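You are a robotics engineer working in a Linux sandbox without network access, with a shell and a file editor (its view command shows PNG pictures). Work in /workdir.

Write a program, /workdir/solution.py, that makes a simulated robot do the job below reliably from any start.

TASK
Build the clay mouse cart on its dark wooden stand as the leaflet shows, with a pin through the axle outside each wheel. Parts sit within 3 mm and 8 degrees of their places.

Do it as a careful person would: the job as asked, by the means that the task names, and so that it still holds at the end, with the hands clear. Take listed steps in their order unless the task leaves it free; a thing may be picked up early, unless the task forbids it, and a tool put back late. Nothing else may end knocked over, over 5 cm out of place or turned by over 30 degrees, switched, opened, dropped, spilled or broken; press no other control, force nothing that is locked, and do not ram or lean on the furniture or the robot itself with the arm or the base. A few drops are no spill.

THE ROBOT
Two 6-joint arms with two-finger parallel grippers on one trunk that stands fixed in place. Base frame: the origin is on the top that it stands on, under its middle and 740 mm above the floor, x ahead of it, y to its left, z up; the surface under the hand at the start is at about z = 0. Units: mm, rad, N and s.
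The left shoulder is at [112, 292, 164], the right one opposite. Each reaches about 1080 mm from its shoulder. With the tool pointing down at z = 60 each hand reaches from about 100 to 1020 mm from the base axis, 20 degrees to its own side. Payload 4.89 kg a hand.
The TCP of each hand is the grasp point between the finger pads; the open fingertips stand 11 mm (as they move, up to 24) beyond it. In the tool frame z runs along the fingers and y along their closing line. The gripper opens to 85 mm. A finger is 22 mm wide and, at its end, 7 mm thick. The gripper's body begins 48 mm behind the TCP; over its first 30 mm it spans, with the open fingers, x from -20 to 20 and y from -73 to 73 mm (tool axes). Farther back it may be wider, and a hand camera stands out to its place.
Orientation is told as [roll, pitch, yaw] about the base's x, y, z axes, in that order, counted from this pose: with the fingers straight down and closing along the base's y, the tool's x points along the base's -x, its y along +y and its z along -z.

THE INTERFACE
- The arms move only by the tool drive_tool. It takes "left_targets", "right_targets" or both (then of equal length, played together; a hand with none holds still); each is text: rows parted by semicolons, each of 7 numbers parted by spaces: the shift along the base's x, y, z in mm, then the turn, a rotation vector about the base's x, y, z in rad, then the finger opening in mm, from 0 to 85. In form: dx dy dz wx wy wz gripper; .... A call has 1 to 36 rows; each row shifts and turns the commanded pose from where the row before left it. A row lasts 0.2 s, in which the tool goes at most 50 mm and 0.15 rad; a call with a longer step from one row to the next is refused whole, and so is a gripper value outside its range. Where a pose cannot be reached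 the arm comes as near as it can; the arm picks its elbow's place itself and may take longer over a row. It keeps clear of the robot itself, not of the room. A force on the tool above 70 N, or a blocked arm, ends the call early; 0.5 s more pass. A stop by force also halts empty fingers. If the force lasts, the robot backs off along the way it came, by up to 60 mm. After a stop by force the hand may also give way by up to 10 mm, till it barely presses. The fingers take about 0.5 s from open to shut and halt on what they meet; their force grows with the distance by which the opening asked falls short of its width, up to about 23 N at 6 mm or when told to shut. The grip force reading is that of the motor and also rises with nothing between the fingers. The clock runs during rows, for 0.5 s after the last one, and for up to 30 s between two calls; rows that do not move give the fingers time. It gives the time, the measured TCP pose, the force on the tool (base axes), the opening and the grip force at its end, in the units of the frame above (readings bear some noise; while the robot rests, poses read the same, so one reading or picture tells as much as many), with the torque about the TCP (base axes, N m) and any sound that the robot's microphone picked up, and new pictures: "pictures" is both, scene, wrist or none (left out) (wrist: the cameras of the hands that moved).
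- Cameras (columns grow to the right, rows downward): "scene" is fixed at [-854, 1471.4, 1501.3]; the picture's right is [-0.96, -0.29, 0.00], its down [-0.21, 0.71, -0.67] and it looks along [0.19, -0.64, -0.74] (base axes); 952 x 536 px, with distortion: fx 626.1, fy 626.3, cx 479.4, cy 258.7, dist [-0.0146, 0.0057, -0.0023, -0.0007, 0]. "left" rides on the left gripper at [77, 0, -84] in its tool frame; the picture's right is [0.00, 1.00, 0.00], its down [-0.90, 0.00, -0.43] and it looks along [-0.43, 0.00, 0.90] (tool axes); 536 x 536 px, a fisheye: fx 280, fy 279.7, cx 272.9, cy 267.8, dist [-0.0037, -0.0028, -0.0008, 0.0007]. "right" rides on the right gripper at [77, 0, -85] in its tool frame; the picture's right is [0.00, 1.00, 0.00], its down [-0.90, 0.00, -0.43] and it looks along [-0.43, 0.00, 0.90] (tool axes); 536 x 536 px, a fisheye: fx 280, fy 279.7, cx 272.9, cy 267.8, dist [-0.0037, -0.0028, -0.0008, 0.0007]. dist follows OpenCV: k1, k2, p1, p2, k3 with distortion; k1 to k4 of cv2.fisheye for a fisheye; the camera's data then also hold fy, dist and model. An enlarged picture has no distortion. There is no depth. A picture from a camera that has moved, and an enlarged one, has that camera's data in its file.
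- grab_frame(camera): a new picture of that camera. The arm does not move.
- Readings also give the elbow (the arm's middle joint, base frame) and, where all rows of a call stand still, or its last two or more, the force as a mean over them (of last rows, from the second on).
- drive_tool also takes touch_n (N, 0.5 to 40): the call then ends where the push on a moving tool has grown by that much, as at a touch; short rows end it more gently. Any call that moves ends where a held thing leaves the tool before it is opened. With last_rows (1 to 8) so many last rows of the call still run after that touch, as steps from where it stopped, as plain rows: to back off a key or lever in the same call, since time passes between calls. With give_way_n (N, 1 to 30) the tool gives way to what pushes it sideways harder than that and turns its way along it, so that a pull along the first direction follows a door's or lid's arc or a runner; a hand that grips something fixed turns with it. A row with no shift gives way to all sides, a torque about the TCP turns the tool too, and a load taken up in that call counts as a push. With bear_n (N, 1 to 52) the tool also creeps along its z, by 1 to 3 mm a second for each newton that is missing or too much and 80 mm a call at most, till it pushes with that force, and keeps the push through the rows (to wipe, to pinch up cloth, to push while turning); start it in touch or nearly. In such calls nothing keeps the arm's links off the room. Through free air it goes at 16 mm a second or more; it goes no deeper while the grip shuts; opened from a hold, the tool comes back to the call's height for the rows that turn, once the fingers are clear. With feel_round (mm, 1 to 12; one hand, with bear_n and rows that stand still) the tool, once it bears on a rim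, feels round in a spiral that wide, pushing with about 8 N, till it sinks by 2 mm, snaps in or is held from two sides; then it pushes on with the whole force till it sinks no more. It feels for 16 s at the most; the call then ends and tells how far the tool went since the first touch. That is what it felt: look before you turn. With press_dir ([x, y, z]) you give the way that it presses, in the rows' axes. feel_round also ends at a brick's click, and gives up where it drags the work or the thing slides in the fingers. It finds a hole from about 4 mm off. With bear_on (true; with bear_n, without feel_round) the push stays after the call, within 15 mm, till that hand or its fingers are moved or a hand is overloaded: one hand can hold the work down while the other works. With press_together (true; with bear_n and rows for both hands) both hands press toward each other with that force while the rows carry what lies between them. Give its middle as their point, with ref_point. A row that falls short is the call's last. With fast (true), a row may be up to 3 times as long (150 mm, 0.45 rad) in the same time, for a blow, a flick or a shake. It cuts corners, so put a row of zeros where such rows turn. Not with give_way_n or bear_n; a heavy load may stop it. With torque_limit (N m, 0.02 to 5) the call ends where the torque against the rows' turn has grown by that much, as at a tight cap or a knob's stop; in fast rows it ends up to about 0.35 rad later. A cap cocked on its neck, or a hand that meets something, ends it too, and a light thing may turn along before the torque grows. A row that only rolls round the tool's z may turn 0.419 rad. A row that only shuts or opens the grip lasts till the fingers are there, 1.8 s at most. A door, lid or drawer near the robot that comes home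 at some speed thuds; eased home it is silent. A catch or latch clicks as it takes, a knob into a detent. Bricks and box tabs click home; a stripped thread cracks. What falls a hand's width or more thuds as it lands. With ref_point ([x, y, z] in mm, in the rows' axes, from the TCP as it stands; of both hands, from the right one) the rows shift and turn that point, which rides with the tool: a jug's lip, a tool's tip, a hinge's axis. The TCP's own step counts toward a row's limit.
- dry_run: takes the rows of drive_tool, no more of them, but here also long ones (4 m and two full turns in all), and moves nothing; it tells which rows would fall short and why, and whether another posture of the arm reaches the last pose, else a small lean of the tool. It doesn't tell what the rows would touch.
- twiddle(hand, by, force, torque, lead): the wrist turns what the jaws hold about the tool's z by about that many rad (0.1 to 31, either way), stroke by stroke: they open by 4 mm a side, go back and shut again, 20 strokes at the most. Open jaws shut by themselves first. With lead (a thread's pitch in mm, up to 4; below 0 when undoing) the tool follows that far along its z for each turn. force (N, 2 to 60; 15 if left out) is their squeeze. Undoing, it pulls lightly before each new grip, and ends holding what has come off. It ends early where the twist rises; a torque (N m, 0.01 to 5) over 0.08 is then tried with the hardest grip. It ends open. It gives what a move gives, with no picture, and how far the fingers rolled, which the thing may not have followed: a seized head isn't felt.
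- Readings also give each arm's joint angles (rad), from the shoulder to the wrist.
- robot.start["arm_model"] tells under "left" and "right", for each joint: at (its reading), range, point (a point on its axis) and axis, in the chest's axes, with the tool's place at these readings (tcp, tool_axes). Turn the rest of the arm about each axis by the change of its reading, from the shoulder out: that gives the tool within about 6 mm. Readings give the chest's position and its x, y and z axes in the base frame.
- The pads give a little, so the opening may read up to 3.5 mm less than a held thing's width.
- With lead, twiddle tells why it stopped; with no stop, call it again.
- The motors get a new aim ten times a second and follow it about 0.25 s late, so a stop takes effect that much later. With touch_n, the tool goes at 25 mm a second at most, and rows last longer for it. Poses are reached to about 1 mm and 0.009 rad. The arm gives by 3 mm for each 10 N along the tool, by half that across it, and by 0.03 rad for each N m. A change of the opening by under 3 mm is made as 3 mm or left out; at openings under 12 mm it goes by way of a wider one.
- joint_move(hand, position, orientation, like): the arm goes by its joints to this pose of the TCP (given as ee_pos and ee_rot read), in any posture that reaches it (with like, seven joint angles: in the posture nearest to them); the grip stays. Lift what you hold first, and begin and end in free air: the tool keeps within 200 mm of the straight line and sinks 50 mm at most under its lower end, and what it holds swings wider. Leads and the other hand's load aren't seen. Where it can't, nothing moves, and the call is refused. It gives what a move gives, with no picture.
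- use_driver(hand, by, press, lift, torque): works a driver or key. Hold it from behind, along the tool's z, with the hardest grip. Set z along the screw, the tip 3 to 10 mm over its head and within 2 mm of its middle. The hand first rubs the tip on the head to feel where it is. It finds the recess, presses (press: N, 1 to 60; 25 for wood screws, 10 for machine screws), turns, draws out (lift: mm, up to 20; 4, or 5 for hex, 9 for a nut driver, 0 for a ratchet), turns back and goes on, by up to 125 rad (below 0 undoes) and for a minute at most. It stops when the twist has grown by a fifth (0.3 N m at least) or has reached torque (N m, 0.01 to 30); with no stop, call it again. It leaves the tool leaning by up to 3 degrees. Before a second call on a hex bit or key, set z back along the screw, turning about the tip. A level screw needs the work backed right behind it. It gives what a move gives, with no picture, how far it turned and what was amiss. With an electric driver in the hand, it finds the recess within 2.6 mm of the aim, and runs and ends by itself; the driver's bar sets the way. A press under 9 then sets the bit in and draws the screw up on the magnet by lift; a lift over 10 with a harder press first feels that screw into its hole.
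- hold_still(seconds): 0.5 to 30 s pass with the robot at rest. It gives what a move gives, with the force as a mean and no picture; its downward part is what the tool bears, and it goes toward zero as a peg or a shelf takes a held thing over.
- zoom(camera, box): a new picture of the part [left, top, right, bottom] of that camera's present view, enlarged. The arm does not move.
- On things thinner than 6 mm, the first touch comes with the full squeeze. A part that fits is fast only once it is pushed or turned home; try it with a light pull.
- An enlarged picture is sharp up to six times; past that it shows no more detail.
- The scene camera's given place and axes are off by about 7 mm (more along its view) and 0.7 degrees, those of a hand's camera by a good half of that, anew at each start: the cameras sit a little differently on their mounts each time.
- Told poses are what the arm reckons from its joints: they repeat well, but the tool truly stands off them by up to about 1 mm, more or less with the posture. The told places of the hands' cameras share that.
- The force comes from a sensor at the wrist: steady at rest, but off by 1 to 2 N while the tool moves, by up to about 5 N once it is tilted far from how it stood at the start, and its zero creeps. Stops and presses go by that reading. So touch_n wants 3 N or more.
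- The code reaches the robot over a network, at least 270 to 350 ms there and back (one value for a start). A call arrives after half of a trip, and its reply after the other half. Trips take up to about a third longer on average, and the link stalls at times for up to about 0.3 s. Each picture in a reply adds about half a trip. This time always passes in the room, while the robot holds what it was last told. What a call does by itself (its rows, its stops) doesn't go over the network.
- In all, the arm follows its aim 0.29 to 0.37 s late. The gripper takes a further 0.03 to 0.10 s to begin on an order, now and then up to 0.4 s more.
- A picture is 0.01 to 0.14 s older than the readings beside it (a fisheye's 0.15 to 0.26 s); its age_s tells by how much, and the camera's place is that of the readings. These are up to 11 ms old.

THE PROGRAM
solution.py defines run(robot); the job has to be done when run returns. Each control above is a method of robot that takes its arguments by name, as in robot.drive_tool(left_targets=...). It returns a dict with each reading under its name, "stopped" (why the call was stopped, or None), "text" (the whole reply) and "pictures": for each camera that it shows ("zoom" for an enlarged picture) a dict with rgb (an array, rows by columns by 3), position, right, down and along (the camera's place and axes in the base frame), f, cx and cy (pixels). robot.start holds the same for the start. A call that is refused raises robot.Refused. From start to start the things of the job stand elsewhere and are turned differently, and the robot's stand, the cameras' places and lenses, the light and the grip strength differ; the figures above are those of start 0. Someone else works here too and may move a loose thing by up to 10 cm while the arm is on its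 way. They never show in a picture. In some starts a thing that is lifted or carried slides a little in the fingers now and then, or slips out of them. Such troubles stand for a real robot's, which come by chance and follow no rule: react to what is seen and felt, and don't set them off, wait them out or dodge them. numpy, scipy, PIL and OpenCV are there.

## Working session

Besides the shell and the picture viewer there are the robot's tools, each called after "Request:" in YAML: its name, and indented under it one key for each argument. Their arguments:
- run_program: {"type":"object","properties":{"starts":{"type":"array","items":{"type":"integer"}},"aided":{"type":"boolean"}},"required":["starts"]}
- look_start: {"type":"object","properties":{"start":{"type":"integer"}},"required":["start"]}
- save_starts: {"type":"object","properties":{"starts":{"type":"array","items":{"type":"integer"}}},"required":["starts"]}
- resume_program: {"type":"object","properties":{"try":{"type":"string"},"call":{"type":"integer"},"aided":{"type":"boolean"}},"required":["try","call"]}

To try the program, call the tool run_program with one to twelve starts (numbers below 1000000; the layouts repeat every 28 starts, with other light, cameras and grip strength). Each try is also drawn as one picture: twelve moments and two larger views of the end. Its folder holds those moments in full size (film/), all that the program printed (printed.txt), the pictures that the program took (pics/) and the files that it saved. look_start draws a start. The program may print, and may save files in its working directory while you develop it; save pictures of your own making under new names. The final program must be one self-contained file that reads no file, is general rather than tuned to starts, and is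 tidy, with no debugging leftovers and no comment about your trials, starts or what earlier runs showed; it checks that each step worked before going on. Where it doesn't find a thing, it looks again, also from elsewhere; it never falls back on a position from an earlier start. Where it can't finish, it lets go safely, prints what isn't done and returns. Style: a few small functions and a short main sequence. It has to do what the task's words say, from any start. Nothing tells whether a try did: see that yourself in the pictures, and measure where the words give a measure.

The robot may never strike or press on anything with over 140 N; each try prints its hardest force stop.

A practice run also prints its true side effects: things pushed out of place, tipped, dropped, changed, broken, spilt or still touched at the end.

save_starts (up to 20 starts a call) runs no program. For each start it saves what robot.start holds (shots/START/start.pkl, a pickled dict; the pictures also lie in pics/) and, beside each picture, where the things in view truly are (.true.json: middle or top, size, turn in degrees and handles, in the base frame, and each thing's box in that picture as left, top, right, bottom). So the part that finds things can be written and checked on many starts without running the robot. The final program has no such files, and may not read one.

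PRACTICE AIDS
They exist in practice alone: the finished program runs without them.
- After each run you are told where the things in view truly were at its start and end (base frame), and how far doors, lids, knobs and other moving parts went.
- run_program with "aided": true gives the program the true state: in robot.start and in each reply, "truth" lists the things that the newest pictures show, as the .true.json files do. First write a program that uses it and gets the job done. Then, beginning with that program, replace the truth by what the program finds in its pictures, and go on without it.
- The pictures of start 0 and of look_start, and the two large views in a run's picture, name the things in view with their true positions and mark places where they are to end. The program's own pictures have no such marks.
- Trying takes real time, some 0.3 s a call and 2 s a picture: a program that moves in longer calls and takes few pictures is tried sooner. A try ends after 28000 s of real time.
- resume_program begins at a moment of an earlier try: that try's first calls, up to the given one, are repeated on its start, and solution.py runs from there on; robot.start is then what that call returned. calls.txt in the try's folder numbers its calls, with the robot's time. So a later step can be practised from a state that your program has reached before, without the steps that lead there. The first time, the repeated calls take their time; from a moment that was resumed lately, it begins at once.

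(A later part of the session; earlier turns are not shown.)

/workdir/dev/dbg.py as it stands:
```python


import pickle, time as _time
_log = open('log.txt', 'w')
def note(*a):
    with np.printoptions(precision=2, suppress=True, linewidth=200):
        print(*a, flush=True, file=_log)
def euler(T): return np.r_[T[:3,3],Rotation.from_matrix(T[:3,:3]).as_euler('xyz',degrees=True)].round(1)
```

```bash
cd /workdir && cat mk.sh && wc -l src/*.py && cat src/s1.py
```

```text
#!/bin/bash
# mk.sh [test script]: builds dev/core.py and solution.py
cd /workdir
cat src/s[1-9].py dev/dbg.py > dev/core.py
cat dev/core.py $1 > solution.py
  285 src/s1.py
  260 src/s2.py
  152 src/s3.py
  178 src/s4.py
  174 src/s5.py
  194 src/s6.py
 1243 total
"""Builds the clay mouse cart on its stand: body, four wheels, four pins, throne, parasol.

Every part is modelled as a few convex pieces. The same pieces are fitted to the edges in
the hand cameras' pictures and are kept clear of by the arms. Poses are 4 x 4 matrices in
mm; angles are in degrees, except for joints and twists.
"""
from dataclasses import dataclass
from itertools import combinations, product

import cv2
import numpy as np
from numpy.linalg import inv, norm
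from scipy.spatial import ConvexHull
from scipy.spatial.distance import cdist
from scipy.spatial.transform import Rotation

UP = np.array([0.0, 0.0, 1.0])


class Setback(Exception):
    """An attempt has failed, and can be made again."""


# ---------------------------------------------------------------------------- geometry

def pose(at=(0, 0, 0), x=0, y=0, z=0):
    T = np.eye(4)
    T[:3, :3], T[:3, 3] = Rotation.from_euler("xyz", [x, y, z], degrees=True).as_matrix(), at
    return T


DOWN = pose(y=180)


def twisted(twist):
    """The pose for a shift followed by a rotation vector."""
    T = np.eye(4)
    T[:3, :3], T[:3, 3] = Rotation.from_rotvec(twist[3:]).as_matrix(), twist[:3]
    return T


def twist_between(A, B):
    return np.r_[B[:3, 3] - A[:3, 3], Rotation.from_matrix(B[:3, :3] @ A[:3, :3].T).as_rotvec()]


def shifted(T, shift):
    T = T.copy()
    T[:3, 3] += shift
    return T


def moved(T, twist):
    """T shifted, and turned about its own origin: the reverse of twist_between."""
    return shifted(twisted(np.r_[0, 0, 0, twist[3:]]) @ shifted(T, -T[:3, 3]), T[:3, 3] + twist[:3])


def carry(T, points):
    return np.asarray(points) @ T[:3, :3].T + T[:3, 3]


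def unit(vector):
    return vector / norm(vector)


def angle(a, b):
    return np.degrees(np.arccos(np.clip(unit(a) @ unit(b), -1, 1)))


def box(low, high, bevel=0.0):
    middle, half = np.add(high, low) / 2, np.subtract(high, low) / 2
    signs = np.array(list(product((-1, 1), repeat=3)))
    return np.vstack([middle + signs * (half - bevel * (1 - axis)) for axis in np.eye(3)])


def lathe(profile, sides=24):
    """Points of a shape turned about z from (radius, z) pairs."""
    a = np.arange(sides) * 2 * np.pi / sides
    return np.vstack([np.c_[r * np.cos(a), r * np.sin(a), np.full(sides, z)] for r, z in profile])


def egg(middle, radii):
    a = np.linspace(0, np.pi, 11)
    return lathe(zip(np.sin(a), np.cos(a)), 16) * radii + middle


class Piece:
    """A convex solid of one colour."""

    def __init__(self, colour, *points):
        hull = ConvexHull(np.vstack(points))
        self.colour, self.points = colour, hull.points[hull.vertices]
        self.planes = np.unique(hull.equations.round(3), axis=0)
        self.faces = hull.points[hull.simplices]

    def skin(self):
        """Points along its edges, a few mm apart."""
        points = np.linspace(self.faces, np.roll(self.faces, 1, axis=1), 30).reshape(-1, 3)
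        points = np.vstack([self.points, points])
        return points[np.unique(np.round(points / 5), axis=0, return_index=True)[1]]


class Solids:
    """Lists of pieces, each list at its pose, for queries on all at once."""

    def __init__(self, placed):
        planes = [piece.planes @ inv(T) for pieces, T in placed for piece in pieces]
        self.starts = np.cumsum([0] + [len(p) for p in planes[:-1]])
        self.planes = np.float32(np.vstack(planes)).T

    def heights(self, points):
        return np.float32(points) @ self.planes[:3] + self.planes[3]

    def distance(self, points):
        return np.maximum.reduceat(self.heights(points), self.starts, axis=1).min(axis=1)

    def entry(self, eye, points):
        """Per point and piece: how far along from eye to point the ray enters it (inf: never)."""
        start = self.heights([eye]) + 0.05
        rise = self.heights(points) + 0.05 - start
        cross = -start / (rise + 1e-9)
        enter = np.maximum.reduceat(np.where(rise < 0, cross, 0), self.starts, axis=1)
        leave = np.minimum.reduceat(np.where(rise >= 0, cross, 9), self.starts, axis=1)
        return np.where(enter < leave, enter, np.inf)


# ---------------------------------------------------------------------------- the parts

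def stand_pieces():
    peg = lathe([(4, 58), (4, 64), (1.7, 68.5)], 16)
    return [Piece("brown", box([-100, -85, 0], [100, 85, 15], 1.2)),
            Piece("brown", box([-28, -22, 14], [28, 22, 58], 1.2)),
            Piece("wood", peg + [20, 0, 0]), Piece("wood", peg - [20, 0, 0])]


def body_pieces():
    """The origin is under the middle of the deck; x points to the mouse's nose."""
    axle = carry(pose(x=90), lathe([(3.4, -77), (5.95, -72.8), (5.95, 72.8), (3.4, 77)]))
    mouth = lathe([(2.3, 0)], 16)
    mouth[:, 2] = np.sqrt(6.05 ** 2 - mouth[:, 0] ** 2)
    pieces = [Piece("clay", box([-74.7, -27.7, 0], [74.7, 27.7, 12], 1.2)),
              Piece("clay", lathe([(12, 12), (10, 32.3)]) - [60, 0, 0]),
              Piece("hole", lathe([(4.2, 32.3), (4.2, 32.4)], 16) - [60, 0, 0]),
              Piece("wood", box([-13.2, -5, 12], [-3.2, 5, 19]), box([-11.7, -3.5, 12], [-4.7, 3.5, 22])),
              Piece("clay", egg([56.4, 0, 23.9], [23.8, 16.3, 17.6])),
              Piece("clay", egg([73.9, 0, 33.2], 12.6), egg([99.8, 0, 31.9], 2))]
    for side in (-1, 1):
        x = 46 * side
        pieces += [Piece("clay", egg([73, 11.5 * side, 46], [2.5, 7, 8])),
                   Piece("clay", box([x - 10.8, -39.8, -17], [x + 10.8, 39.8, 0], 1.4)),
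                   Piece("wood", axle + [x, 0, -8.5]),
                   Piece("hole", mouth + [x, 65.4, -8.5]), Piece("hole", mouth + [x, -65.4, -8.5])]
    return pieces


def wheel_pieces():
    return [Piece("green", lathe([(27.2, -7), (29, -5.2), (29, 5.2), (27.2, 7)], 48))]


def pin_pieces():
    """The origin is at the point."""
    return [Piece("yellow", lathe([(0.9, 0), (2.05, 4), (2.05, 18)], 16)),
            Piece("yellow", lathe([(4.3, 18), (4.3, 38)], 16)),
            Piece("yellow", lathe([(4.3, 38), (6.3, 40.5), (6.3, 53), (3.9, 56)]))]


def throne_pieces():
    """The origin is under the middle of the seat; x points forward."""
    a = np.linspace(0, np.pi, 13)
    arch = np.r_[np.c_[25 * np.cos(a), 31.6 + 20.2 * np.sin(a)], [[25, 17], [-25, 17]]]
    return [Piece("red", box([-25, -25, 0], [25, 25, 18], 1.8)),
            Piece("red", *[np.c_[np.full(len(arch), x), arch] for x in (-24.5, -17.6)]),
            Piece("hole", box([-5.25, -5.25, -0.1], [5.25, 5.25, 0]))]


def parasol_pieces():
    """The origin is at the stick's point."""
    return [Piece("wood", lathe([(1.7, 0), (4, 4.3), (4, 86.5)], 16)),
            Piece("orange", lathe([(35.1, 86.5), (36, 92), (24, 100), (7, 106)], 36)),
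            Piece("orange", lathe([(7, 104), (7, 121), (3.5, 124)], 16))]


def rack_under(thing):
    """What holds a wheel or a pin that stands upright on a board, or None."""
    (x, y, z), axis = thing.middle, thing.pose[:3, 2]
    if thing.kind is WHEEL and abs(axis[2]) < 0.3 and 36 < z < 47:
        return [Piece(None, box([-14, -31, 0], [14, 31, 26]))], pose([x, y, 0], z=np.degrees(np.arctan2(*axis[1::-1])))
    if thing.kind is PIN and axis[2] > 0.9 and 36 < z < 48:
        return [Piece(None, lathe([(14, 0), (14, 32)], 12))], pose([x, y, 0])


def fingertip(opening):
    """How far the fingers reach beyond the TCP."""
    return np.sqrt(57.5 ** 2 - (opening / 2 - 5.5) ** 2) - 33


@dataclass(eq=False)
class Grip:
    pose: np.ndarray    # of the tool, in the part's frame
    width: float
    cost: float


def grips(frame, width, reach, tilts, cost=0):
    """Grips along the frame's y, tilted about it, with the fingertips that far past its origin."""
    return [Grip(frame @ pose(y=tilt) @ pose(z=side) @ DOWN @ pose([0, 0, reach - fingertip(width)]), width, cost)
            for tilt in tilts for side in (0, 180)]


@dataclass(eq=False)
class Kind:
    name: str
    count: int
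    pieces: list
    colour: str
    area: float         # of its silhouette, roughly
    twins: list         # the turns that leave it looking the same
    rests: list         # the (x, y) turns in which it lies on a flat top
    leans: list         # other turns in which it may be found
    grips: list

    def __post_init__(self):
        self.points = np.vstack([piece.skin() for piece in self.pieces])
        self.middle = (self.points.min(axis=0) + self.points.max(axis=0)) / 2
        self.size = 2 * norm(self.points - self.middle, axis=1).max()


@dataclass(eq=False)
class Thing:
    kind: Kind
    pose: np.ndarray

    @property
    def middle(self):
        return carry(self.pose, self.kind.middle)

    @property
    def points(self):
        return carry(self.pose, self.kind.points)

    @property
    def solid(self):
        return self.kind.pieces, self.pose


ROUND = [pose(z=z) for z in range(0, 360, 15)]
STAND = Kind("stand", 1, stand_pieces(), "brown", 34000, [pose()], [(0, 0)], [], [])
BODY = Kind("body", 1, body_pieces(), "clay", 9000, [pose()], [(0, 0)], [(150, 0), (-150, 0), (180, 0)],
            grips(pose([8, 0, 6]), 55.4, 10, (0, 15, -15, 30, -30))
            + grips(pose([-10, 0, 6]), 55.4, 10, (0, 15, -15, 30, -30), cost=1))
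WHEEL = Kind("wheel", 4, wheel_pieces(), "green", 1600, ROUND + [T @ pose(x=180) for T in ROUND],
             [(0, 0), (0, 90)], [(0, 25), (0, 65)],
             grips(pose(x=90), 14, -13, [0]) + grips(pose(), 58, 7, (75, 90), cost=2)
             + grips(pose([0, 0, -5]), 58, -9, (35, 45), cost=3))
PIN = Kind("pin", 4, pin_pieces(), "yellow", 300, ROUND, [(0, 85)], [(0, 0), (0, 55), (0, 115)],
           grips(pose([0, 0, 44]), 12.6, 0, [0]) + grips(pose([0, 0, 44]), 12.6, -2, [20], cost=1)
           + grips(pose([0, 0, 39]), 12.6, -4, (35, 45, 55), cost=2))
THRONE = Kind("throne", 1, throne_pieces(), "red", 2800, [pose()], [(0, 0), (0, -90), (90, 0), (-90, 0)],
              [(0, 20), (0, -20), (20, 0), (-20, 0), (0, 140)],
              grips(pose([-21, 0, 40], z=90), 6.9, 8, (0, 20, -20, 45, -45, 90, -90))
              + grips(pose([-5, 0, 10]), 50, 4, (0, 20, -20, 45, -45, 90, -90, 135, -135, 180), cost=1))
PARASOL = Kind("parasol", 1, parasol_pieces(), "orange", 2500, ROUND, [(0, 68), (0, 135)],
               [(0, 0), (0, 90), (0, 112), (0, 157)],
               grips(pose([0, 0, 116]), 14, 4, (0, 15, 30, 45, 60))
               + grips(pose([0, 0, 52]), 8, 8, (70, 80, 90, 100, 112, 124, 135, 150), cost=1))
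KINDS = [STAND, BODY, WHEEL, PIN, THRONE, PARASOL]


@dataclass(eq=False)
class Slot:
    """Where a part belongs on its base, and the shift that takes it off there."""
    name: str
    kind: Kind
    base: Kind
    pose: np.ndarray
    way_out: np.ndarray


AXLE_ENDS = {"rear left": (-1, 1), "front left": (1, 1), "rear right": (-1, -1), "front right": (1, -1)}
SLOTS = [Slot("body", BODY, STAND, pose([0, 0, 58]), 10.5 * UP),
         *[Slot(f"{name} wheel", WHEEL, BODY, pose([46 * x, 49.4 * y, -8.5], x=90), np.array([0, 34.6 * y, 0]))
           for name, (x, y) in AXLE_ENDS.items()],
         *[Slot(f"{name} pin", PIN, BODY, pose([46 * x, 65.4 * y, -20.5]), 18 * UP)
           for name, (x, y) in AXLE_ENDS.items()],
         Slot("throne", THRONE, BODY, pose([-8.2, 0, 12]), 10 * UP),
         Slot("parasol", PARASOL, BODY, pose([-60, 0, 12.3]), 20 * UP)]
```

```bash
cd /workdir && cat src/s2.py
```

```text
# ---------------------------------------------------------------------------- seeing

# Hue and strength of a colour in the plane of log(R/G) and log(G/B), then how far each may vary.
COLOURS = {"red": (0, 1.05, 12, 0.35), "clay": (30, 0.72, 9, 0.25), "orange": (43, 0.95, 9, 0.3),
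           "yellow": (79, 1.15, 9, 0.4), "green": (150, 0.72, 20, 0.45),
           "brown": (25, 0.38, 16, 0.4), "wood": (67, 0.31, 14, 0.45)}
LIKELY, SURE = 0.62, 0.75     # shares of an outline that lie on edges


def tint(rgb):
    return -np.diff(np.log(rgb + 8), axis=-1)


class View:
    """An enlarged picture, with the hand that took it."""

    def __init__(self, picture, hand):
        self.hand, self.f, self.centre = hand, picture["f"], np.array([picture["cx"], picture["cy"]])
        self.rgb = cv2.GaussianBlur(np.float32(picture["rgb"]), (0, 0), 0.9)
        axes = Rotation.from_matrix(np.c_[picture["right"], picture["down"], picture["along"]])
        self.told = twisted(np.r_[picture["position"], axes.as_rotvec()])
        self.tool = self.gripper = None
        slopes = (np.indices(self.rgb.shape[:2]).T - self.centre) / self.f
        self.weights = np.float32(1 + (slopes ** 2).sum(axis=2)) ** -2

    @property
    def pose(self):
        return self.told @ self.hand.camera_error

    @property
    def eye(self):
        return self.pose[:3, 3]

    def pixels(self, points):
        local = carry(inv(self.pose), points)
        return self.centre + self.f * local[..., :2] / np.maximum(local[..., 2:], 1)

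    def ray(self, pixel):
        return unit(self.pose[:3, :3] @ np.r_[(pixel - self.centre) / self.f, 1])

    def scale(self, point):
        """Pixels per mm at that point."""
        return self.f / max(carry(inv(self.pose), point)[2], 20)

    def shows(self, pixels):
        return ((pixels > 6) & (pixels < len(self.rgb) - 6)).all(axis=-1)

    def likeness(self, rgb, colour):
        if colour == "hole":
            return np.clip((4.1 - np.log(rgb + 8).mean(axis=-1)) / 0.4, 0, 1)
        a, b = np.moveaxis(tint(rgb) - self.hand.white, -1, 0)
        hue, strength, hue_spread, spread = COLOURS[colour]
        off_hue = (np.degrees(np.arctan2(b, a)) - hue) / hue_spread
        return np.exp(-(off_hue ** 2 + (np.log(np.hypot(a, b) / strength + 1e-3) / spread) ** 2) / 2)

    def pale(self, pixels):
        """Whether these pixels look like the bare table."""
        rgb = self.rgb[tuple(np.clip(np.int32(pixels), 0, len(self.rgb) - 1).T[::-1])]
        return (norm(tint(rgb) - self.hand.white, axis=1) < 0.16) & (rgb.min(axis=1) > 80)

    def blobs(self, colour):
        mask = cv2.morphologyEx(np.uint8(self.likeness(self.rgb, colour) > 0.15), cv2.MORPH_OPEN, np.ones((3, 3)))
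        count, labels, stats, _ = cv2.connectedComponentsWithStats(
            cv2.morphologyEx(mask, cv2.MORPH_CLOSE, np.ones((9, 9))))
        return [np.uint8(labels == i) for i in range(1, count) if stats[i, cv2.CC_STAT_AREA] > 60]

    def centroid(self, mask):
        """The pixel of the mean ray through the mask."""
        moments = cv2.moments(mask * self.weights)
        return np.array([moments["m10"], moments["m01"]]) / max(moments["m00"], 1)


def white_of(view):
    """The tint of the pale table top."""
    pixels = view.rgb[::4, ::4].reshape(-1, 3)
    pixels = pixels[(pixels.max(axis=1) < 245) & (pixels.min(axis=1) > np.median(pixels.min(axis=1)))]
    return np.median(tint(pixels), axis=0)


def meeting_point(views, pixels):
    """Where the rays through these pixels come closest, and by how much they miss it."""
    rays = [view.ray(pixel) for view, pixel in zip(views, pixels)]
    across = [np.eye(3) - np.outer(ray, ray) for ray in rays]
    point = np.linalg.solve(sum(across) + 1e-9 * np.eye(3), sum(a @ v.eye for a, v in zip(across, views)))
    return point, max(norm(a @ (point - v.eye)) for a, v in zip(across, views))


def outline(pieces, T, view, blockers):
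    """Visible points on the pieces' silhouettes, their outward normals in the picture, their colours."""
    points, normals, owners = [], [], []
    for index, piece in enumerate(pieces):
        corners = carry(T, piece.points)
        pixels = view.pixels(corners)
        ring = cv2.convexHull(np.float32(pixels), returnPoints=False).ravel()
        ring = np.r_[ring, ring[0]]
        sides = np.diff(pixels[ring], axis=0)
        lengths = norm(sides, axis=1) + 1e-9
        run = np.r_[0, np.cumsum(lengths)]
        at = np.arange(1, run[-1], max(np.clip(1.5 * view.scale(corners[0]), 3, 8), run[-1] / 600))
        side = np.searchsorted(run, at) - 1
        points.append(np.column_stack([np.interp(at, run, corners[ring, axis]) for axis in range(3)]))
        normals.append(sides[side, ::-1] * [1, -1] / lengths[side, None])
        owners.append(np.full(len(at), index))
    points, normals, owners = np.vstack(points), np.vstack(normals), np.concatenate(owners)
    keep = view.shows(view.pixels(points))
    points, normals, owners = points[keep], normals[keep], owners[keep]
    colours = np.array([piece.colour for piece in pieces])
    entry = Solids([(pieces, T)]).entry(view.eye, points)
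    entry[np.arange(len(points)), owners] = np.inf
    keep = ~((entry < 1) | (np.isfinite(entry) & (colours[owners, None] == colours))).any(axis=1)
    keep &= blockers.entry(view.eye, points).min(axis=1) > 1
    return points[keep], normals[keep], colours[owners[keep]]


def edges(view, pixels, normals, colours, reach):
    """How far out along each normal the colour ends, and how sure that is (0 to 1)."""
    steps = np.arange(-reach - 5, reach + 6)
    at = np.float32(pixels[:, None] + normals[:, None] * steps[:, None])
    strips = cv2.remap(view.rgb, at[..., 0], at[..., 1], cv2.INTER_LINEAR, borderMode=cv2.BORDER_REPLICATE)
    like = np.zeros(strips.shape[:2])
    for colour in set(colours):
        like[colours == colour] = np.sqrt(view.likeness(strips[colours == colour], colour))
    root = np.sqrt(strips + 4)
    slope = norm(root[:, 5:-3] - root[:, 3:-5], axis=2)
    before, here, after = slope[:, :-2], slope[:, 1:-1], slope[:, 2:]
    inside = (like[:, 1:-9] + like[:, 2:-8] + like[:, 3:-7]) / 3
    outside = (like[:, 9:-1] + like[:, 8:-2]) / 2
    merit = here / (here + 1) * inside * (1 - 0.7 * outside) * (here >= before) * (here >= after)
    steps = steps[5:-5]
    best = np.arange(len(pixels)), np.argmax(merit * np.exp(-(steps / reach) ** 2), axis=1)
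    between = (before - after)[best] / (2 * (before - 2 * here + after)[best] - 1e-6)
    return steps[best[1]] + np.clip(between, -0.5, 0.5), np.minimum(merit[best] / 0.15, 1)


def fit(kind, start, views, others, leeway=(8, 8, 8, 12, 12, 12), frame=None, calibrate=False):
    """The pose near start that puts the outline on the pictures' edges, and the share that lies on them.

    leeway tells how far start may be off, along and about the axes of frame. With calibrate,
    the error in the camera's told place is solved for as well.
    """
    frame = pose(carry(start, kind.middle)) if frame is None else frame
    prior = (np.r_[leeway, [6, 6, 10, 0.6, 0.6, 0.6]] * np.tile(np.repeat([1, np.pi / 180], 3), 2)) ** -2
    blockers = [Solids([view.gripper, *others]) for view in views]
    solved, T, reach = np.zeros(12), start, min(3 + max(leeway[:3]) * kind.size / 200, 16)
    for _ in range(30):
        H, gradient, hits = np.diag(prior), -prior * solved, []
        for view, blocker in zip(views, blockers):
            points, normals, colours = outline(kind.pieces, T, view, blocker)
            if len(points) == 0:
                continue
            scale = view.scale(points.mean(axis=0))
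            span = int(np.clip(reach * scale, 3, 60))
            miss, sure = edges(view, view.pixels(points), normals, colours, span)
            hits.append(sure * (abs(miss) < 1 + 0.3 * scale))
            weight = sure / (1 + (3 * miss / span) ** 2) ** 2 / (2 + (0.45 * scale) ** 2)
            seen, local = carry(inv(view.pose), points), carry(inv(frame), points)
            push = np.c_[normals, -(normals * seen[:, :2]).sum(axis=1) / seen[:, 2]] * view.f / seen[:, 2:]
            pull = push @ view.pose[:3, :3].T @ frame[:3, :3]
            J = np.c_[pull, np.cross(local, pull), -push, -np.cross(seen, push)]
            J[:, 6:] *= calibrate
            H, gradient = H + J.T * weight @ J, gradient + J.T @ (weight * miss)
        if not hits:
            return start, 0
        step = np.linalg.solve(H, gradient)
        solved += step
        T = frame @ twisted(step[:6]) @ inv(frame) @ T
        views[0].hand.camera_error = views[0].hand.camera_error @ twisted(step[6:])
        if norm(step[:3]) + norm(step[3:6]) * kind.size / 2 < 0.08 * reach:
            if reach < 0.8:
                break
            reach *= 0.6
    return T, np.concatenate(hits).mean()


def silhouette(kind, T, view):
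    """The pixels that the thing would cover with its main colour."""
    mask = np.zeros(view.rgb.shape[:2], np.uint8)
    for piece in kind.pieces:
        if piece.colour == kind.colour:
            cv2.fillConvexPoly(mask, cv2.convexHull(np.int32(view.pixels(carry(T, piece.points)) + 0.5)), 1)
    return mask


def overlap(a, b):
    return cv2.countNonZero(a & b) / max(cv2.countNonZero(a | b), 1)


def sightings(kind, views):
    """The points where two views agree on a blob of the kind's colour and size, with those views and blobs."""
    seen = [[(view, mask, view.centroid(mask)) for mask in view.blobs(kind.colour)] for view in views]
    found = []
    for first, second in combinations(seen, 2):
        for both, masks, pixels in (zip(*pair) for pair in product(first, second)):
            point, miss = meeting_point(both, pixels)
            areas = [mask.sum() / view.scale(point) ** 2 / kind.area for view, mask in zip(both, masks)]
            if miss < 4 + 0.12 * kind.size and -0.2 * kind.size < point[2] < 200 and 0.3 < min(areas) < max(areas) < 3:
                found.append((miss, point, both, masks))
    return [sighting[1:] for sighting in sorted(found, key=lambda sighting: sighting[0])]


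def guesses(kind, point, views, masks):
    """The poses near the point whose silhouettes best match these blobs."""
    found = []
    for (x, y), z in product(kind.rests + kind.leans, range(0, 360, 15)):
        T = pose(point, x, y, z) @ pose(-kind.middle)
        T = shifted(T, point - meeting_point(views, [v.centroid(silhouette(kind, T, v)) for v in views])[0])
        match = np.mean([overlap(silhouette(kind, T, v), mask) for v, mask in zip(views, masks)])
        if match > 0.35 and all(abs(match - other) > 1e-3 for other, _ in found):
            found.append((match, T))
    return [T for _, T in sorted(found, key=lambda guess: -guess[0])[:6]]


def showing(views, thing):
    return [view for view in views if view.shows(view.pixels(thing.points)).mean() > 0.7]


def recognise(kind, views, known, others):
    """Things of this kind in the views, apart from the known ones; the surest first."""
    found = []
    for point, both, masks in sightings(kind, views):
        taken = known + [thing for share, thing in found if share > SURE]
        if all(norm(thing.middle - point) > 0.3 * kind.size for thing in taken):
            for start in guesses(kind, point, both, masks):
                T, share = fit(kind, start, views, others)
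                found.append((share, Thing(kind, T)))
    things = []
    for share, thing in sorted(found, key=lambda pair: -pair[0]):
        if all(norm(thing.middle - other.middle) > 0.3 * kind.size for other in known + things):
            note('seen', kind.name, thing.middle.round(1), round(angle(thing.pose[:3, 2], UP)), round(share, 2)) #DBG
            if share > LIKELY and thing.points[:, 2].min() > -5 and len(showing(views, thing)) > 1:
                things.append(thing)
    return things


def leaflet_print(views):
    """Points of the leaflet's print that both views show."""
    sift = cv2.SIFT_create(contrastThreshold=0.02)
    found = [sift.detectAndCompute(cv2.cvtColor(np.uint8(v.rgb), cv2.COLOR_RGB2GRAY), None) for v in views]
    points = []
    for best, next_best in cv2.BFMatcher().knnMatch(found[0][1], found[1][1], k=2):
        pixels = np.array([found[0][0][best.queryIdx].pt, found[1][0][best.trainIdx].pt])
        point, miss = meeting_point(views, pixels)
        if best.distance < 0.85 * next_best.distance and miss < 1.5 and 15 < point[2] < 280:
            points.append(point)
    return np.reshape(points, (-1, 3))


def leaflet_tent(views):
    """The leaflet, folded like a tent, as a solid whose front holds most of its print; or None."""
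    points, length, depth, ridge, height = leaflet_print(views), 420, 195, 153, 265
    feet = [(carry(pose(z=-turn), points) @ [1, 0, -ridge / height], turn) for turn in np.arange(-30, 30, 0.5)]
    on_front, x, turn = max(((abs(foot - x) < 3, x, turn) for foot, turn in feet for x in foot),
                            key=lambda plane: plane[0].sum(), default=(np.zeros(0), 0, 0))
    if on_front.sum() < 60:
        return None
    along = carry(pose(z=-turn), points[on_front])[:, 1]
    half = max(length - np.ptp(along) / 2, length / 2) + 3
    corners = [(dx, y, z) for y in (-half, half) for dx, z in ((0, 0), (ridge, height), (depth, 0))]
    return [Piece(None, np.array(corners))], pose(z=turn) @ pose([x, (along.min() + along.max()) / 2, 0])
```

```bash
cd /workdir && cat src/s3.py src/s4.py
```

```text
# ---------------------------------------------------------------------------- the arms

CAMERA = pose([77, 0, -84], y=-25.5) @ pose(z=90)
FISHEYE_F, FISHEYE_CENTRE, FISHEYE_SIZE = 280, np.array([273, 268]), 536
UPPER_ARM, FOREARM, WRIST_ASIDE, WRIST_AHEAD, HAND_LENGTH = 425, 392.2, 134, 100, 242
JOINT_RANGES = np.array([[-2.9, 2.9], [-1.6, 1.9], [0.2, 2.8], [-1.1, 4.7], [0.35, 2.8], [-2.95, 2.95]])
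TRAVEL_HEIGHT = 135

# The table, the camera mast, the walls ahead and on the right, and the shelves on the right wall.
ROOM = [Piece(None, box(low, high)) for low, high in (
    ([-900, -900, -900], [900, 1200, 0]), ([-160, -60, 0], [110, 60, 130]), ([-200, -40, 0], [40, 40, 1500]),
    ([700, -900, 0], [1200, 1200, 1500]), ([-900, -1200, 0], [900, -690, 1500]),
    ([-900, -900, 345], [900, -487, 490]), ([-900, -900, 345], [900, -525, 670]), ([-900, -900, 670], [900, -487, 1500]))]
UNSEEN = [Piece(None, box([520, -200, 0], [900, 500, 280]))]    # kept out of till the leaflet is found


def gripper_pieces(opening):
    """What hides things from a camera."""
    y, tip = opening / 2, fingertip(opening)
    finger = [box([-11.3, y - 1.1, tip - 38], [11.3, y + 6.8, tip + 0.4]),
              box([-7.5, y + 6, tip - 45], [7.5, y + 13.5, tip - 6]),
              np.r_[box([-15, y - 1, tip - 50], [15, y + 33, tip - 38]), box([-20, 5, -95], [20, 72, -65])]]
    return [Piece(None, points * [1, side, 1]) for points in finger for side in (-1, 1)] + [
        Piece(None, box([-20, -30, -95], [20, 30, -47]))]


def gripper_balls(opening):
    """Rows of x, y, z and radius that fill the gripper and its camera."""
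    y, tip = opening / 2, fingertip(opening)
    pad = [(x, y + 3.2, tip - z, 3.5) for x in (-7.5, 0, 7.5) for z in (3.5, 9, 15, 22, 30)]
    back = [(0, y + 6.5, tip - z, 6.5) for z in (13, 22, 31, 40)]
    links = [np.linspace((x, y + 7, tip - 47, 8), (x * 1.8, 13, -80, 9), 4) for x in (-6, 6)] + [
        np.linspace((x, y + 25, tip - 52, 9), (x, 62, -68 - 0.27 * opening, 9), 4) for x in (-5, 5)]
    finger = np.vstack([pad, back, *links, (0, 8, -69, 22), (0, 20, -92, 25)])
    trunk = [(0, 0, z, 42) for z in (-125, -160, -200)] + [(-42, 0, -100, 25), (55, 0, -112, 14), (81, 0, -99, 24)]
    return np.vstack([finger, finger * [1, -1, 1, 1], trunk])


def ball_gap(these, those):
    return (cdist(these[:, :3], those[:, :3]) - these[:, 3:] - those[:, 3]).min()


def straight(A, B, step):
    """Poses evenly spaced on the way from A to B."""
    twist = twist_between(A, B)
    count = int(max(norm(twist[:3]) / step, norm(twist[3:]) / 0.12)) + 1
    return [moved(A, twist * t) for t in np.arange(1, count + 1) / count]


class Hand:
    """One arm with its gripper and camera."""

    def __init__(self, robot, name):
        self.robot, self.name, self.reading = robot, name, robot.start
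        self.side = 1 if name == "right" else -1
        self.shoulder = np.array([60, -420 * self.side, 164])
        self.home = pose([400, -260 if name == "right" else 620, 330]) @ DOWN
        self.aim, self.opening = self.measured(), 85
        self.mounts, self.camera_error, self.white = [], np.eye(4), np.zeros(2)
        self.load, self.load_width = None, 0     # the held Thing, posed in the tool's frame
        self.parked = np.vstack([self.chain(self.joints(self.home))[1], [*self.home[:3, 3] + 70 * UP, 110]])

    def measured(self):
        return pose(self.reading[f"{self.name}_ee_pos"], *np.degrees(self.reading[f"{self.name}_ee_rot"])) @ DOWN

    def width(self):
        return self.reading[f"{self.name}_width"]

    def force(self):
        return np.array(self.reading[f"{self.name}_wrist_force"])

    def joints(self, T):
        """The joint angles for a tool pose, elbow up, or None if it is out of reach."""
        x, y, z = T[:3, 3] - HAND_LENGTH * T[:3, 2] - self.shoulder
        if np.hypot(x, y) < WRIST_ASIDE + 15:
            return None
        pan = np.arctan2(y, x) - self.side * np.arcsin(WRIST_ASIDE / np.hypot(x, y))
        c, s = np.cos(pan), np.sin(pan)
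        M = np.array([[c, s, 0], [-s, c, 0], [0, 0, 1]]) @ T[:3, :3] * [-1, 1, -1]
        pitch = np.arctan2(M[0, 2], M[2, 2])
        out, up = c * x + s * y - WRIST_AHEAD * np.cos(pitch), z + WRIST_AHEAD * np.sin(pitch)
        bend = np.arccos(np.clip((out ** 2 + up ** 2 - UPPER_ARM ** 2 - FOREARM ** 2) / (2 * UPPER_ARM * FOREARM), -1, 1))
        lift = np.arctan2(out, up) - np.arctan2(FOREARM * np.sin(bend), UPPER_ARM + FOREARM * np.cos(bend))
        q = np.array([pan, lift, bend, lift + bend - pitch, np.arccos(M[1, 2]), np.arctan2(M[1, 0], M[1, 1])])
        return q if ((q > JOINT_RANGES[:, 0]) & (q < JOINT_RANGES[:, 1])).all() else None

    def chain(self, q):
        """The tool's pose at these joint angles, and balls that fill the arm from its foot on."""
        pan, lift, bend, pitch = q[0], q[1], q[1] + q[2], q[1] + q[2] - q[3]
        aside = np.array([0, self.side, 0])
        elbow = UPPER_ARM * np.array([np.sin(lift), 0, np.cos(lift)])
        knuckle = elbow + FOREARM * np.array([np.sin(bend), 0, np.cos(bend)])
        wrist = knuckle + WRIST_ASIDE * aside + WRIST_AHEAD * np.array([np.cos(pitch), 0, -np.sin(pitch)])
        links = [(-130 * UP, 0 * UP, 65, 3), (70 * aside, 138 * aside, 65, 2), (138 * aside, elbow + 138 * aside, 52, 8),
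                 (elbow + 20 * aside, elbow + 150 * aside, 60, 3), (elbow + 7 * aside, knuckle + 7 * aside, 42, 9),
                 (knuckle - 15 * aside, knuckle + WRIST_ASIDE * aside, 46, 4), (wrist, wrist, 62, 1)]
        balls = np.vstack([np.linspace([*a, radius], [*b, radius], count) for a, b, radius, count in links])
        base = pose(self.shoulder, z=np.degrees(pan))
        balls[:, :3] = carry(base, balls[:, :3])
        turn = Rotation.from_euler("YXZ", [pitch, q[4] - np.pi / 2, q[5]]).as_rotvec()
        return base @ twisted(np.r_[wrist, turn]) @ DOWN @ pose([0, 0, HAND_LENGTH]), balls

    def swing(self, A, B):
        """Tool poses on the way from A to B at even joint speeds, or None."""
        start, end = self.joints(A), self.joints(B)
        if start is None or end is None:
            return None
        for count in range(1, 200):
            poses = [A] + [self.chain(q)[0] for q in np.linspace(start, end, count + 1)[1:]]
            steps = np.array([twist_between(a, b) for a, b in zip(poses, poses[1:])])
            if norm(steps[:, :3], axis=1).max() < 44 and norm(steps[:, 3:], axis=1).max() < 0.14:
                return poses[1:]

    def drive(self, poses, **options):
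        """Goes through the poses and comes to rest; tells whether the last was reached."""
        poses = [self.aim] + list(poses) + [poses[-1]]
        rows = [" ".join(f"{value:.5f}" for value in [*twist_between(a, b), self.opening])
                for a, b in zip(poses, poses[1:])]
        for first in range(0, len(rows), 36):
            targets = {f"{self.name}_targets": ";".join(rows[first:first + 36])}
            self.reading = self.robot.drive_tool(**targets, **options)
            if self.reading["stopped"]:
                break
        short = twist_between(self.measured(), poses[-1])
        reached = not self.reading["stopped"] and norm(short[:3]) < 8 and norm(short[3:]) < 0.1
        self.aim = poses[-1] if reached else self.measured()
        return reached

    def slide(self, T, step=25, **options):
        return self.drive(straight(self.aim, T, step), **options)

    def set_opening(self, opening):
        self.opening = float(np.clip(opening, 0, 85))
        self.reading = self.robot.drive_tool(**{f"{self.name}_targets": f"0 0 0 0 0 0 {self.opening:.1f}"})

    def photo(self, point, size):
        """An enlarged picture of that many mm around the point."""
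        local = carry(inv(self.aim @ CAMERA @ self.camera_error), point)
        depth = max(local[2], 0.3 * norm(local))
        corners = (local[:2] + np.array([[-1, -1], [1, -1], [1, 1], [-1, 1]]) * size / 2) / depth
        slopes = norm(corners, axis=1, keepdims=True) + 1e-9
        u, v = np.clip(FISHEYE_CENTRE + FISHEYE_F * corners * np.arctan(slopes) / slopes, 0, FISHEYE_SIZE).T
        left, top = min(max(u[0], u[3]), FISHEYE_SIZE - 30), min(max(v[0], v[1]), FISHEYE_SIZE - 30)
        window = [left, top, max(min(u[1], u[2]), left + 30), max(min(v[2], v[3]), top + 30)]
        view = View(self.robot.zoom(camera=self.name, box=[round(x) for x in window])["pictures"]["zoom"], self)
        self.mounts.append(twist_between(CAMERA, inv(self.measured()) @ view.told))
        mount = np.mean(self.mounts, axis=0)
        view.tool = view.told @ inv(moved(CAMERA, mount))
        view.gripper = gripper_pieces(self.width()), view.tool
        return view



# ---------------------------------------------------------------------------- the bench

SIGHT_LINES = [pose(z=z) @ pose(y=-lean) @ pose(z=-z) for lean in (24, 36, 10) for z in range(30, 390, 40)]
REGIONS = [(350, 140), (370, -100), (350, 380), (480, -290), (250, -260), (520, -140), (220, 440), (480, 520),
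           (190, 80), (330, 620), (590, -420)]
BOARD_TOP = 12


class Bench:
    """The hands, and what they have seen on the table."""

    def __init__(self, robot):
        self.hands = self.right, self.left = Hand(robot, "right"), Hand(robot, "left")
        self.leaflet, self.racks, self.things, self.views, self.bumps = (UNSEEN, pose()), [], [], [], []
        self.regions = [np.array([x, y, 30]) for x, y in REGIONS]

    def other(self, hand):
        return self.left if hand is self.right else self.right

    def nearer_hand(self, point):
        return self.right if point[1] < -130 else self.left

    def known(self, kind):
        return [thing for thing in self.things if thing.kind is kind]

    def around(self, *but):
        return [(ROOM, pose()), self.leaflet, *self.racks] + [t.solid for t in self.things if t not in but]

    def clearance(self, hand, T, solids, opening):
        """The least gap between the arm at that tool pose and anything else, itself included."""
        q = hand.joints(T)
        if q is None:
            return -np.inf
        arm, gripper = hand.chain(q)[1], gripper_balls(opening)
        gripper[:, :3] = carry(T, gripper[:, :3])
        balls = np.vstack([gripper, arm[5:]])
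        spare = np.where(norm(balls[:, :3] - T[:3, 3], axis=1) > 100, 6, 0)
        return min((solids.distance(balls[:, :3]) - balls[:, 3] - spare).min(),
                   ball_gap(gripper, arm[:22]), ball_gap(balls, self.other(hand).parked) - 10)

    def route(self, hand, goal):
        """Tool poses that lead up, over everything and down to the goal, or None."""
        solids, opening = Solids(self.around()), hand.width()
        held = np.zeros((0, 3)) if hand.load is None else hand.load.points[::4]

        def gap(T):
            return min(self.clearance(hand, T, solids, opening), solids.distance(carry(T, held)).min(initial=99))

        def raised(T, height):
            lift = max(height - carry(T, np.vstack([gripper_balls(opening)[:, :3], held]))[:, 2].min(), 0)
            ways = np.array([UP, [-0.5, 0, 1], [0, 0.5, 1], [0, -0.5, 1]])
            tops = (shifted(T, lift * part * way) for part in (1, 0.75, 0.5, 0.25) for way in ways)
            return next((top for top in tops if all(gap(U) > min(gap(T) - 1, 6) for U in straight(T, top, 15))), T)

        for height, via in product((TRAVEL_HEIGHT, 2 * TRAVEL_HEIGHT), ([], [hand.home])):
            stops = [raised(hand.aim, height), *via, raised(goal, height)]
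            needed = min(4, gap(stops[0]) - 1, gap(stops[-1]) - 1)
            swings = list(map(hand.swing, stops, stops[1:]))
            if all(swings) and all(gap(T) > needed for swing in swings for T in swing):
                return straight(hand.aim, stops[0], 30) + sum(swings, []) + straight(stops[-1], goal, 30)

    def move(self, hand, goal):
        route = self.route(hand, goal)
        if route is None or not hand.drive(route):
            raise Setback(f"the {hand.name} hand did not get through")

    def park(self, hand):
        if not np.allclose(hand.aim, hand.home):
            self.move(hand, hand.home)

    def travel(self, hand, goal):
        self.park(self.other(hand))
        self.move(hand, goal)

    def outlook(self, hand, point, distance, heading, taken):
        """A tool pose from which the camera sees the point along a line well apart from those taken."""
        def apart(line):
            return min([angle(line[:3, 2], view.eye - point) for view in taken] + [38])

        solids, screen = Solids(self.around()), Solids([self.leaflet])
        for line, turn in product(sorted(SIGHT_LINES, key=apart, reverse=True), (0, 45, -45, 90, -90)):
            eye = point + distance * line[:3, 2]
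            T = moved(pose(eye, y=8.5, z=heading + turn), twist_between(pose(), line) / 2) @ DOWN @ pose(-CAMERA[:3, 3])
            in_sight = screen.entry(eye, [point]).min() > 0.8
            if apart(line) > 12 and in_sight and self.clearance(hand, T, solids, 85) > 12:
                return T

    def look(self, hand, point, size, headings=(0, 0, 0)):
        """Pictures of that many mm around the point, one for each heading of the tool."""
        views = []
        for heading in headings:
            T = self.outlook(hand, point, 135 + size / 2, heading, views)
            if T is not None:
                self.travel(hand, T)
                if hand.opening < 85:
                    hand.set_opening(85)
                views.append(hand.photo(point, size))
        self.views += views
        return views

    def calibrate(self, hand):
        """Finds the stand and, from it, how the hand's camera truly sits."""
        for point in [stand.middle for stand in self.known(STAND)] + self.regions:
            views = self.look(hand, point, 400, headings=(0, 90, -90, 0))
            hand.white = white_of(views[0])
            for start in (T for sighting in sightings(STAND, views) for T in guesses(STAND, *sighting)[:1]):
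                hand.camera_error = pose()
                start = start if start[0, 0] < 0 else start @ pose(z=180)
                T, share = fit(STAND, shifted(start, (1 - start[2, 3]) * UP), views, [],
                               leeway=(10, 10, 1, 0.05, 0.05, 10), calibrate=True)
                note('calibrate', hand.name, len(views), euler(T), euler(hand.camera_error), round(share, 2)) #DBG
                if share > SURE:
                    self.things = [Thing(STAND, T)]
                    return
        raise Setback("the stand is not in sight")

    def find_leaflet(self, hand):
        """Returns two pictures that show the leaflet, if there are such."""
        for x, y in ((410, 140), (340, 140), (410, 0), (340, 280)):
            views = []
            for aside in (-70, 70):
                self.travel(hand, pose([x, y + aside, 370], y=-22) @ DOWN)
                views.append(hand.photo(carry(hand.aim @ CAMERA, [0, -60, 300]), 520))
            if leaflet_tent(views):
                return views
        raise Setback("the leaflet is not in sight")

    def get_bearings(self):
        views = self.find_leaflet(self.right)
        self.leaflet = leaflet_tent(views)
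        self.lv = views #DBG
        for hand in (self.right, self.left):
            self.calibrate(hand)
        self.leaflet = leaflet_tent(views) or self.leaflet
        note('leaflet', carry(self.leaflet[1], self.leaflet[0][0].points).round().tolist()) #DBG

    def track(self, thing, views, **options):
        """Fits a thing anew; tells whether it is still there."""
        T, share = fit(thing.kind, thing.pose, views, self.sight_blockers(thing, views), **options)
        note('  track', thing.kind.name, euler(T), 'by', twist_between(thing.pose, T)[:3], round(share, 2)) #DBG
        if share > LIKELY:
            thing.pose = T
        return share > LIKELY

    def sight_blockers(self, thing, views):
        load = views[0].hand.load
        held = [] if load is None else [(load.kind.pieces, views[0].tool @ load.pose)]
        return self.around(thing)[1:] + held

    def forget(self, thing):
        self.things.remove(thing)
        self.regions.insert(0, np.r_[thing.middle[:2], 30])

    def scan(self, hand, point, size):
        """Brings up to date what is known of the things around the point."""
        views = self.look(hand, point, size)
        for thing in list(self.things):
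            if len(showing(views, thing)) > 1 and not self.track(thing, views, leeway=(4, 4, 4, 8, 8, 8)):
                self.forget(thing)
        for kind in KINDS:
            missing = kind.count - len(self.known(kind))
            if missing:
                self.things += recognise(kind, views, self.known(kind), self.around()[1:])[:missing]
        for rack in filter(None, map(rack_under, self.things)):
            self.racks = [old for old in self.racks if norm(old[1][:3, 3] - rack[1][:3, 3]) > 15] + [rack]

    def search(self):
        """Scans the region that is next in turn."""
        point = self.regions.pop(0)
        self.regions.append(point)
        self.scan(self.nearer_hand(point), point, 420)

    def bare(self, points):
        """Whether most pictures show bare table at every one of the points."""
        votes = sum(view.shows(view.pixels(points)) * (view.pale(view.pixels(points)) - 0.5) for view in self.views)
        return (votes > 0).all()
```

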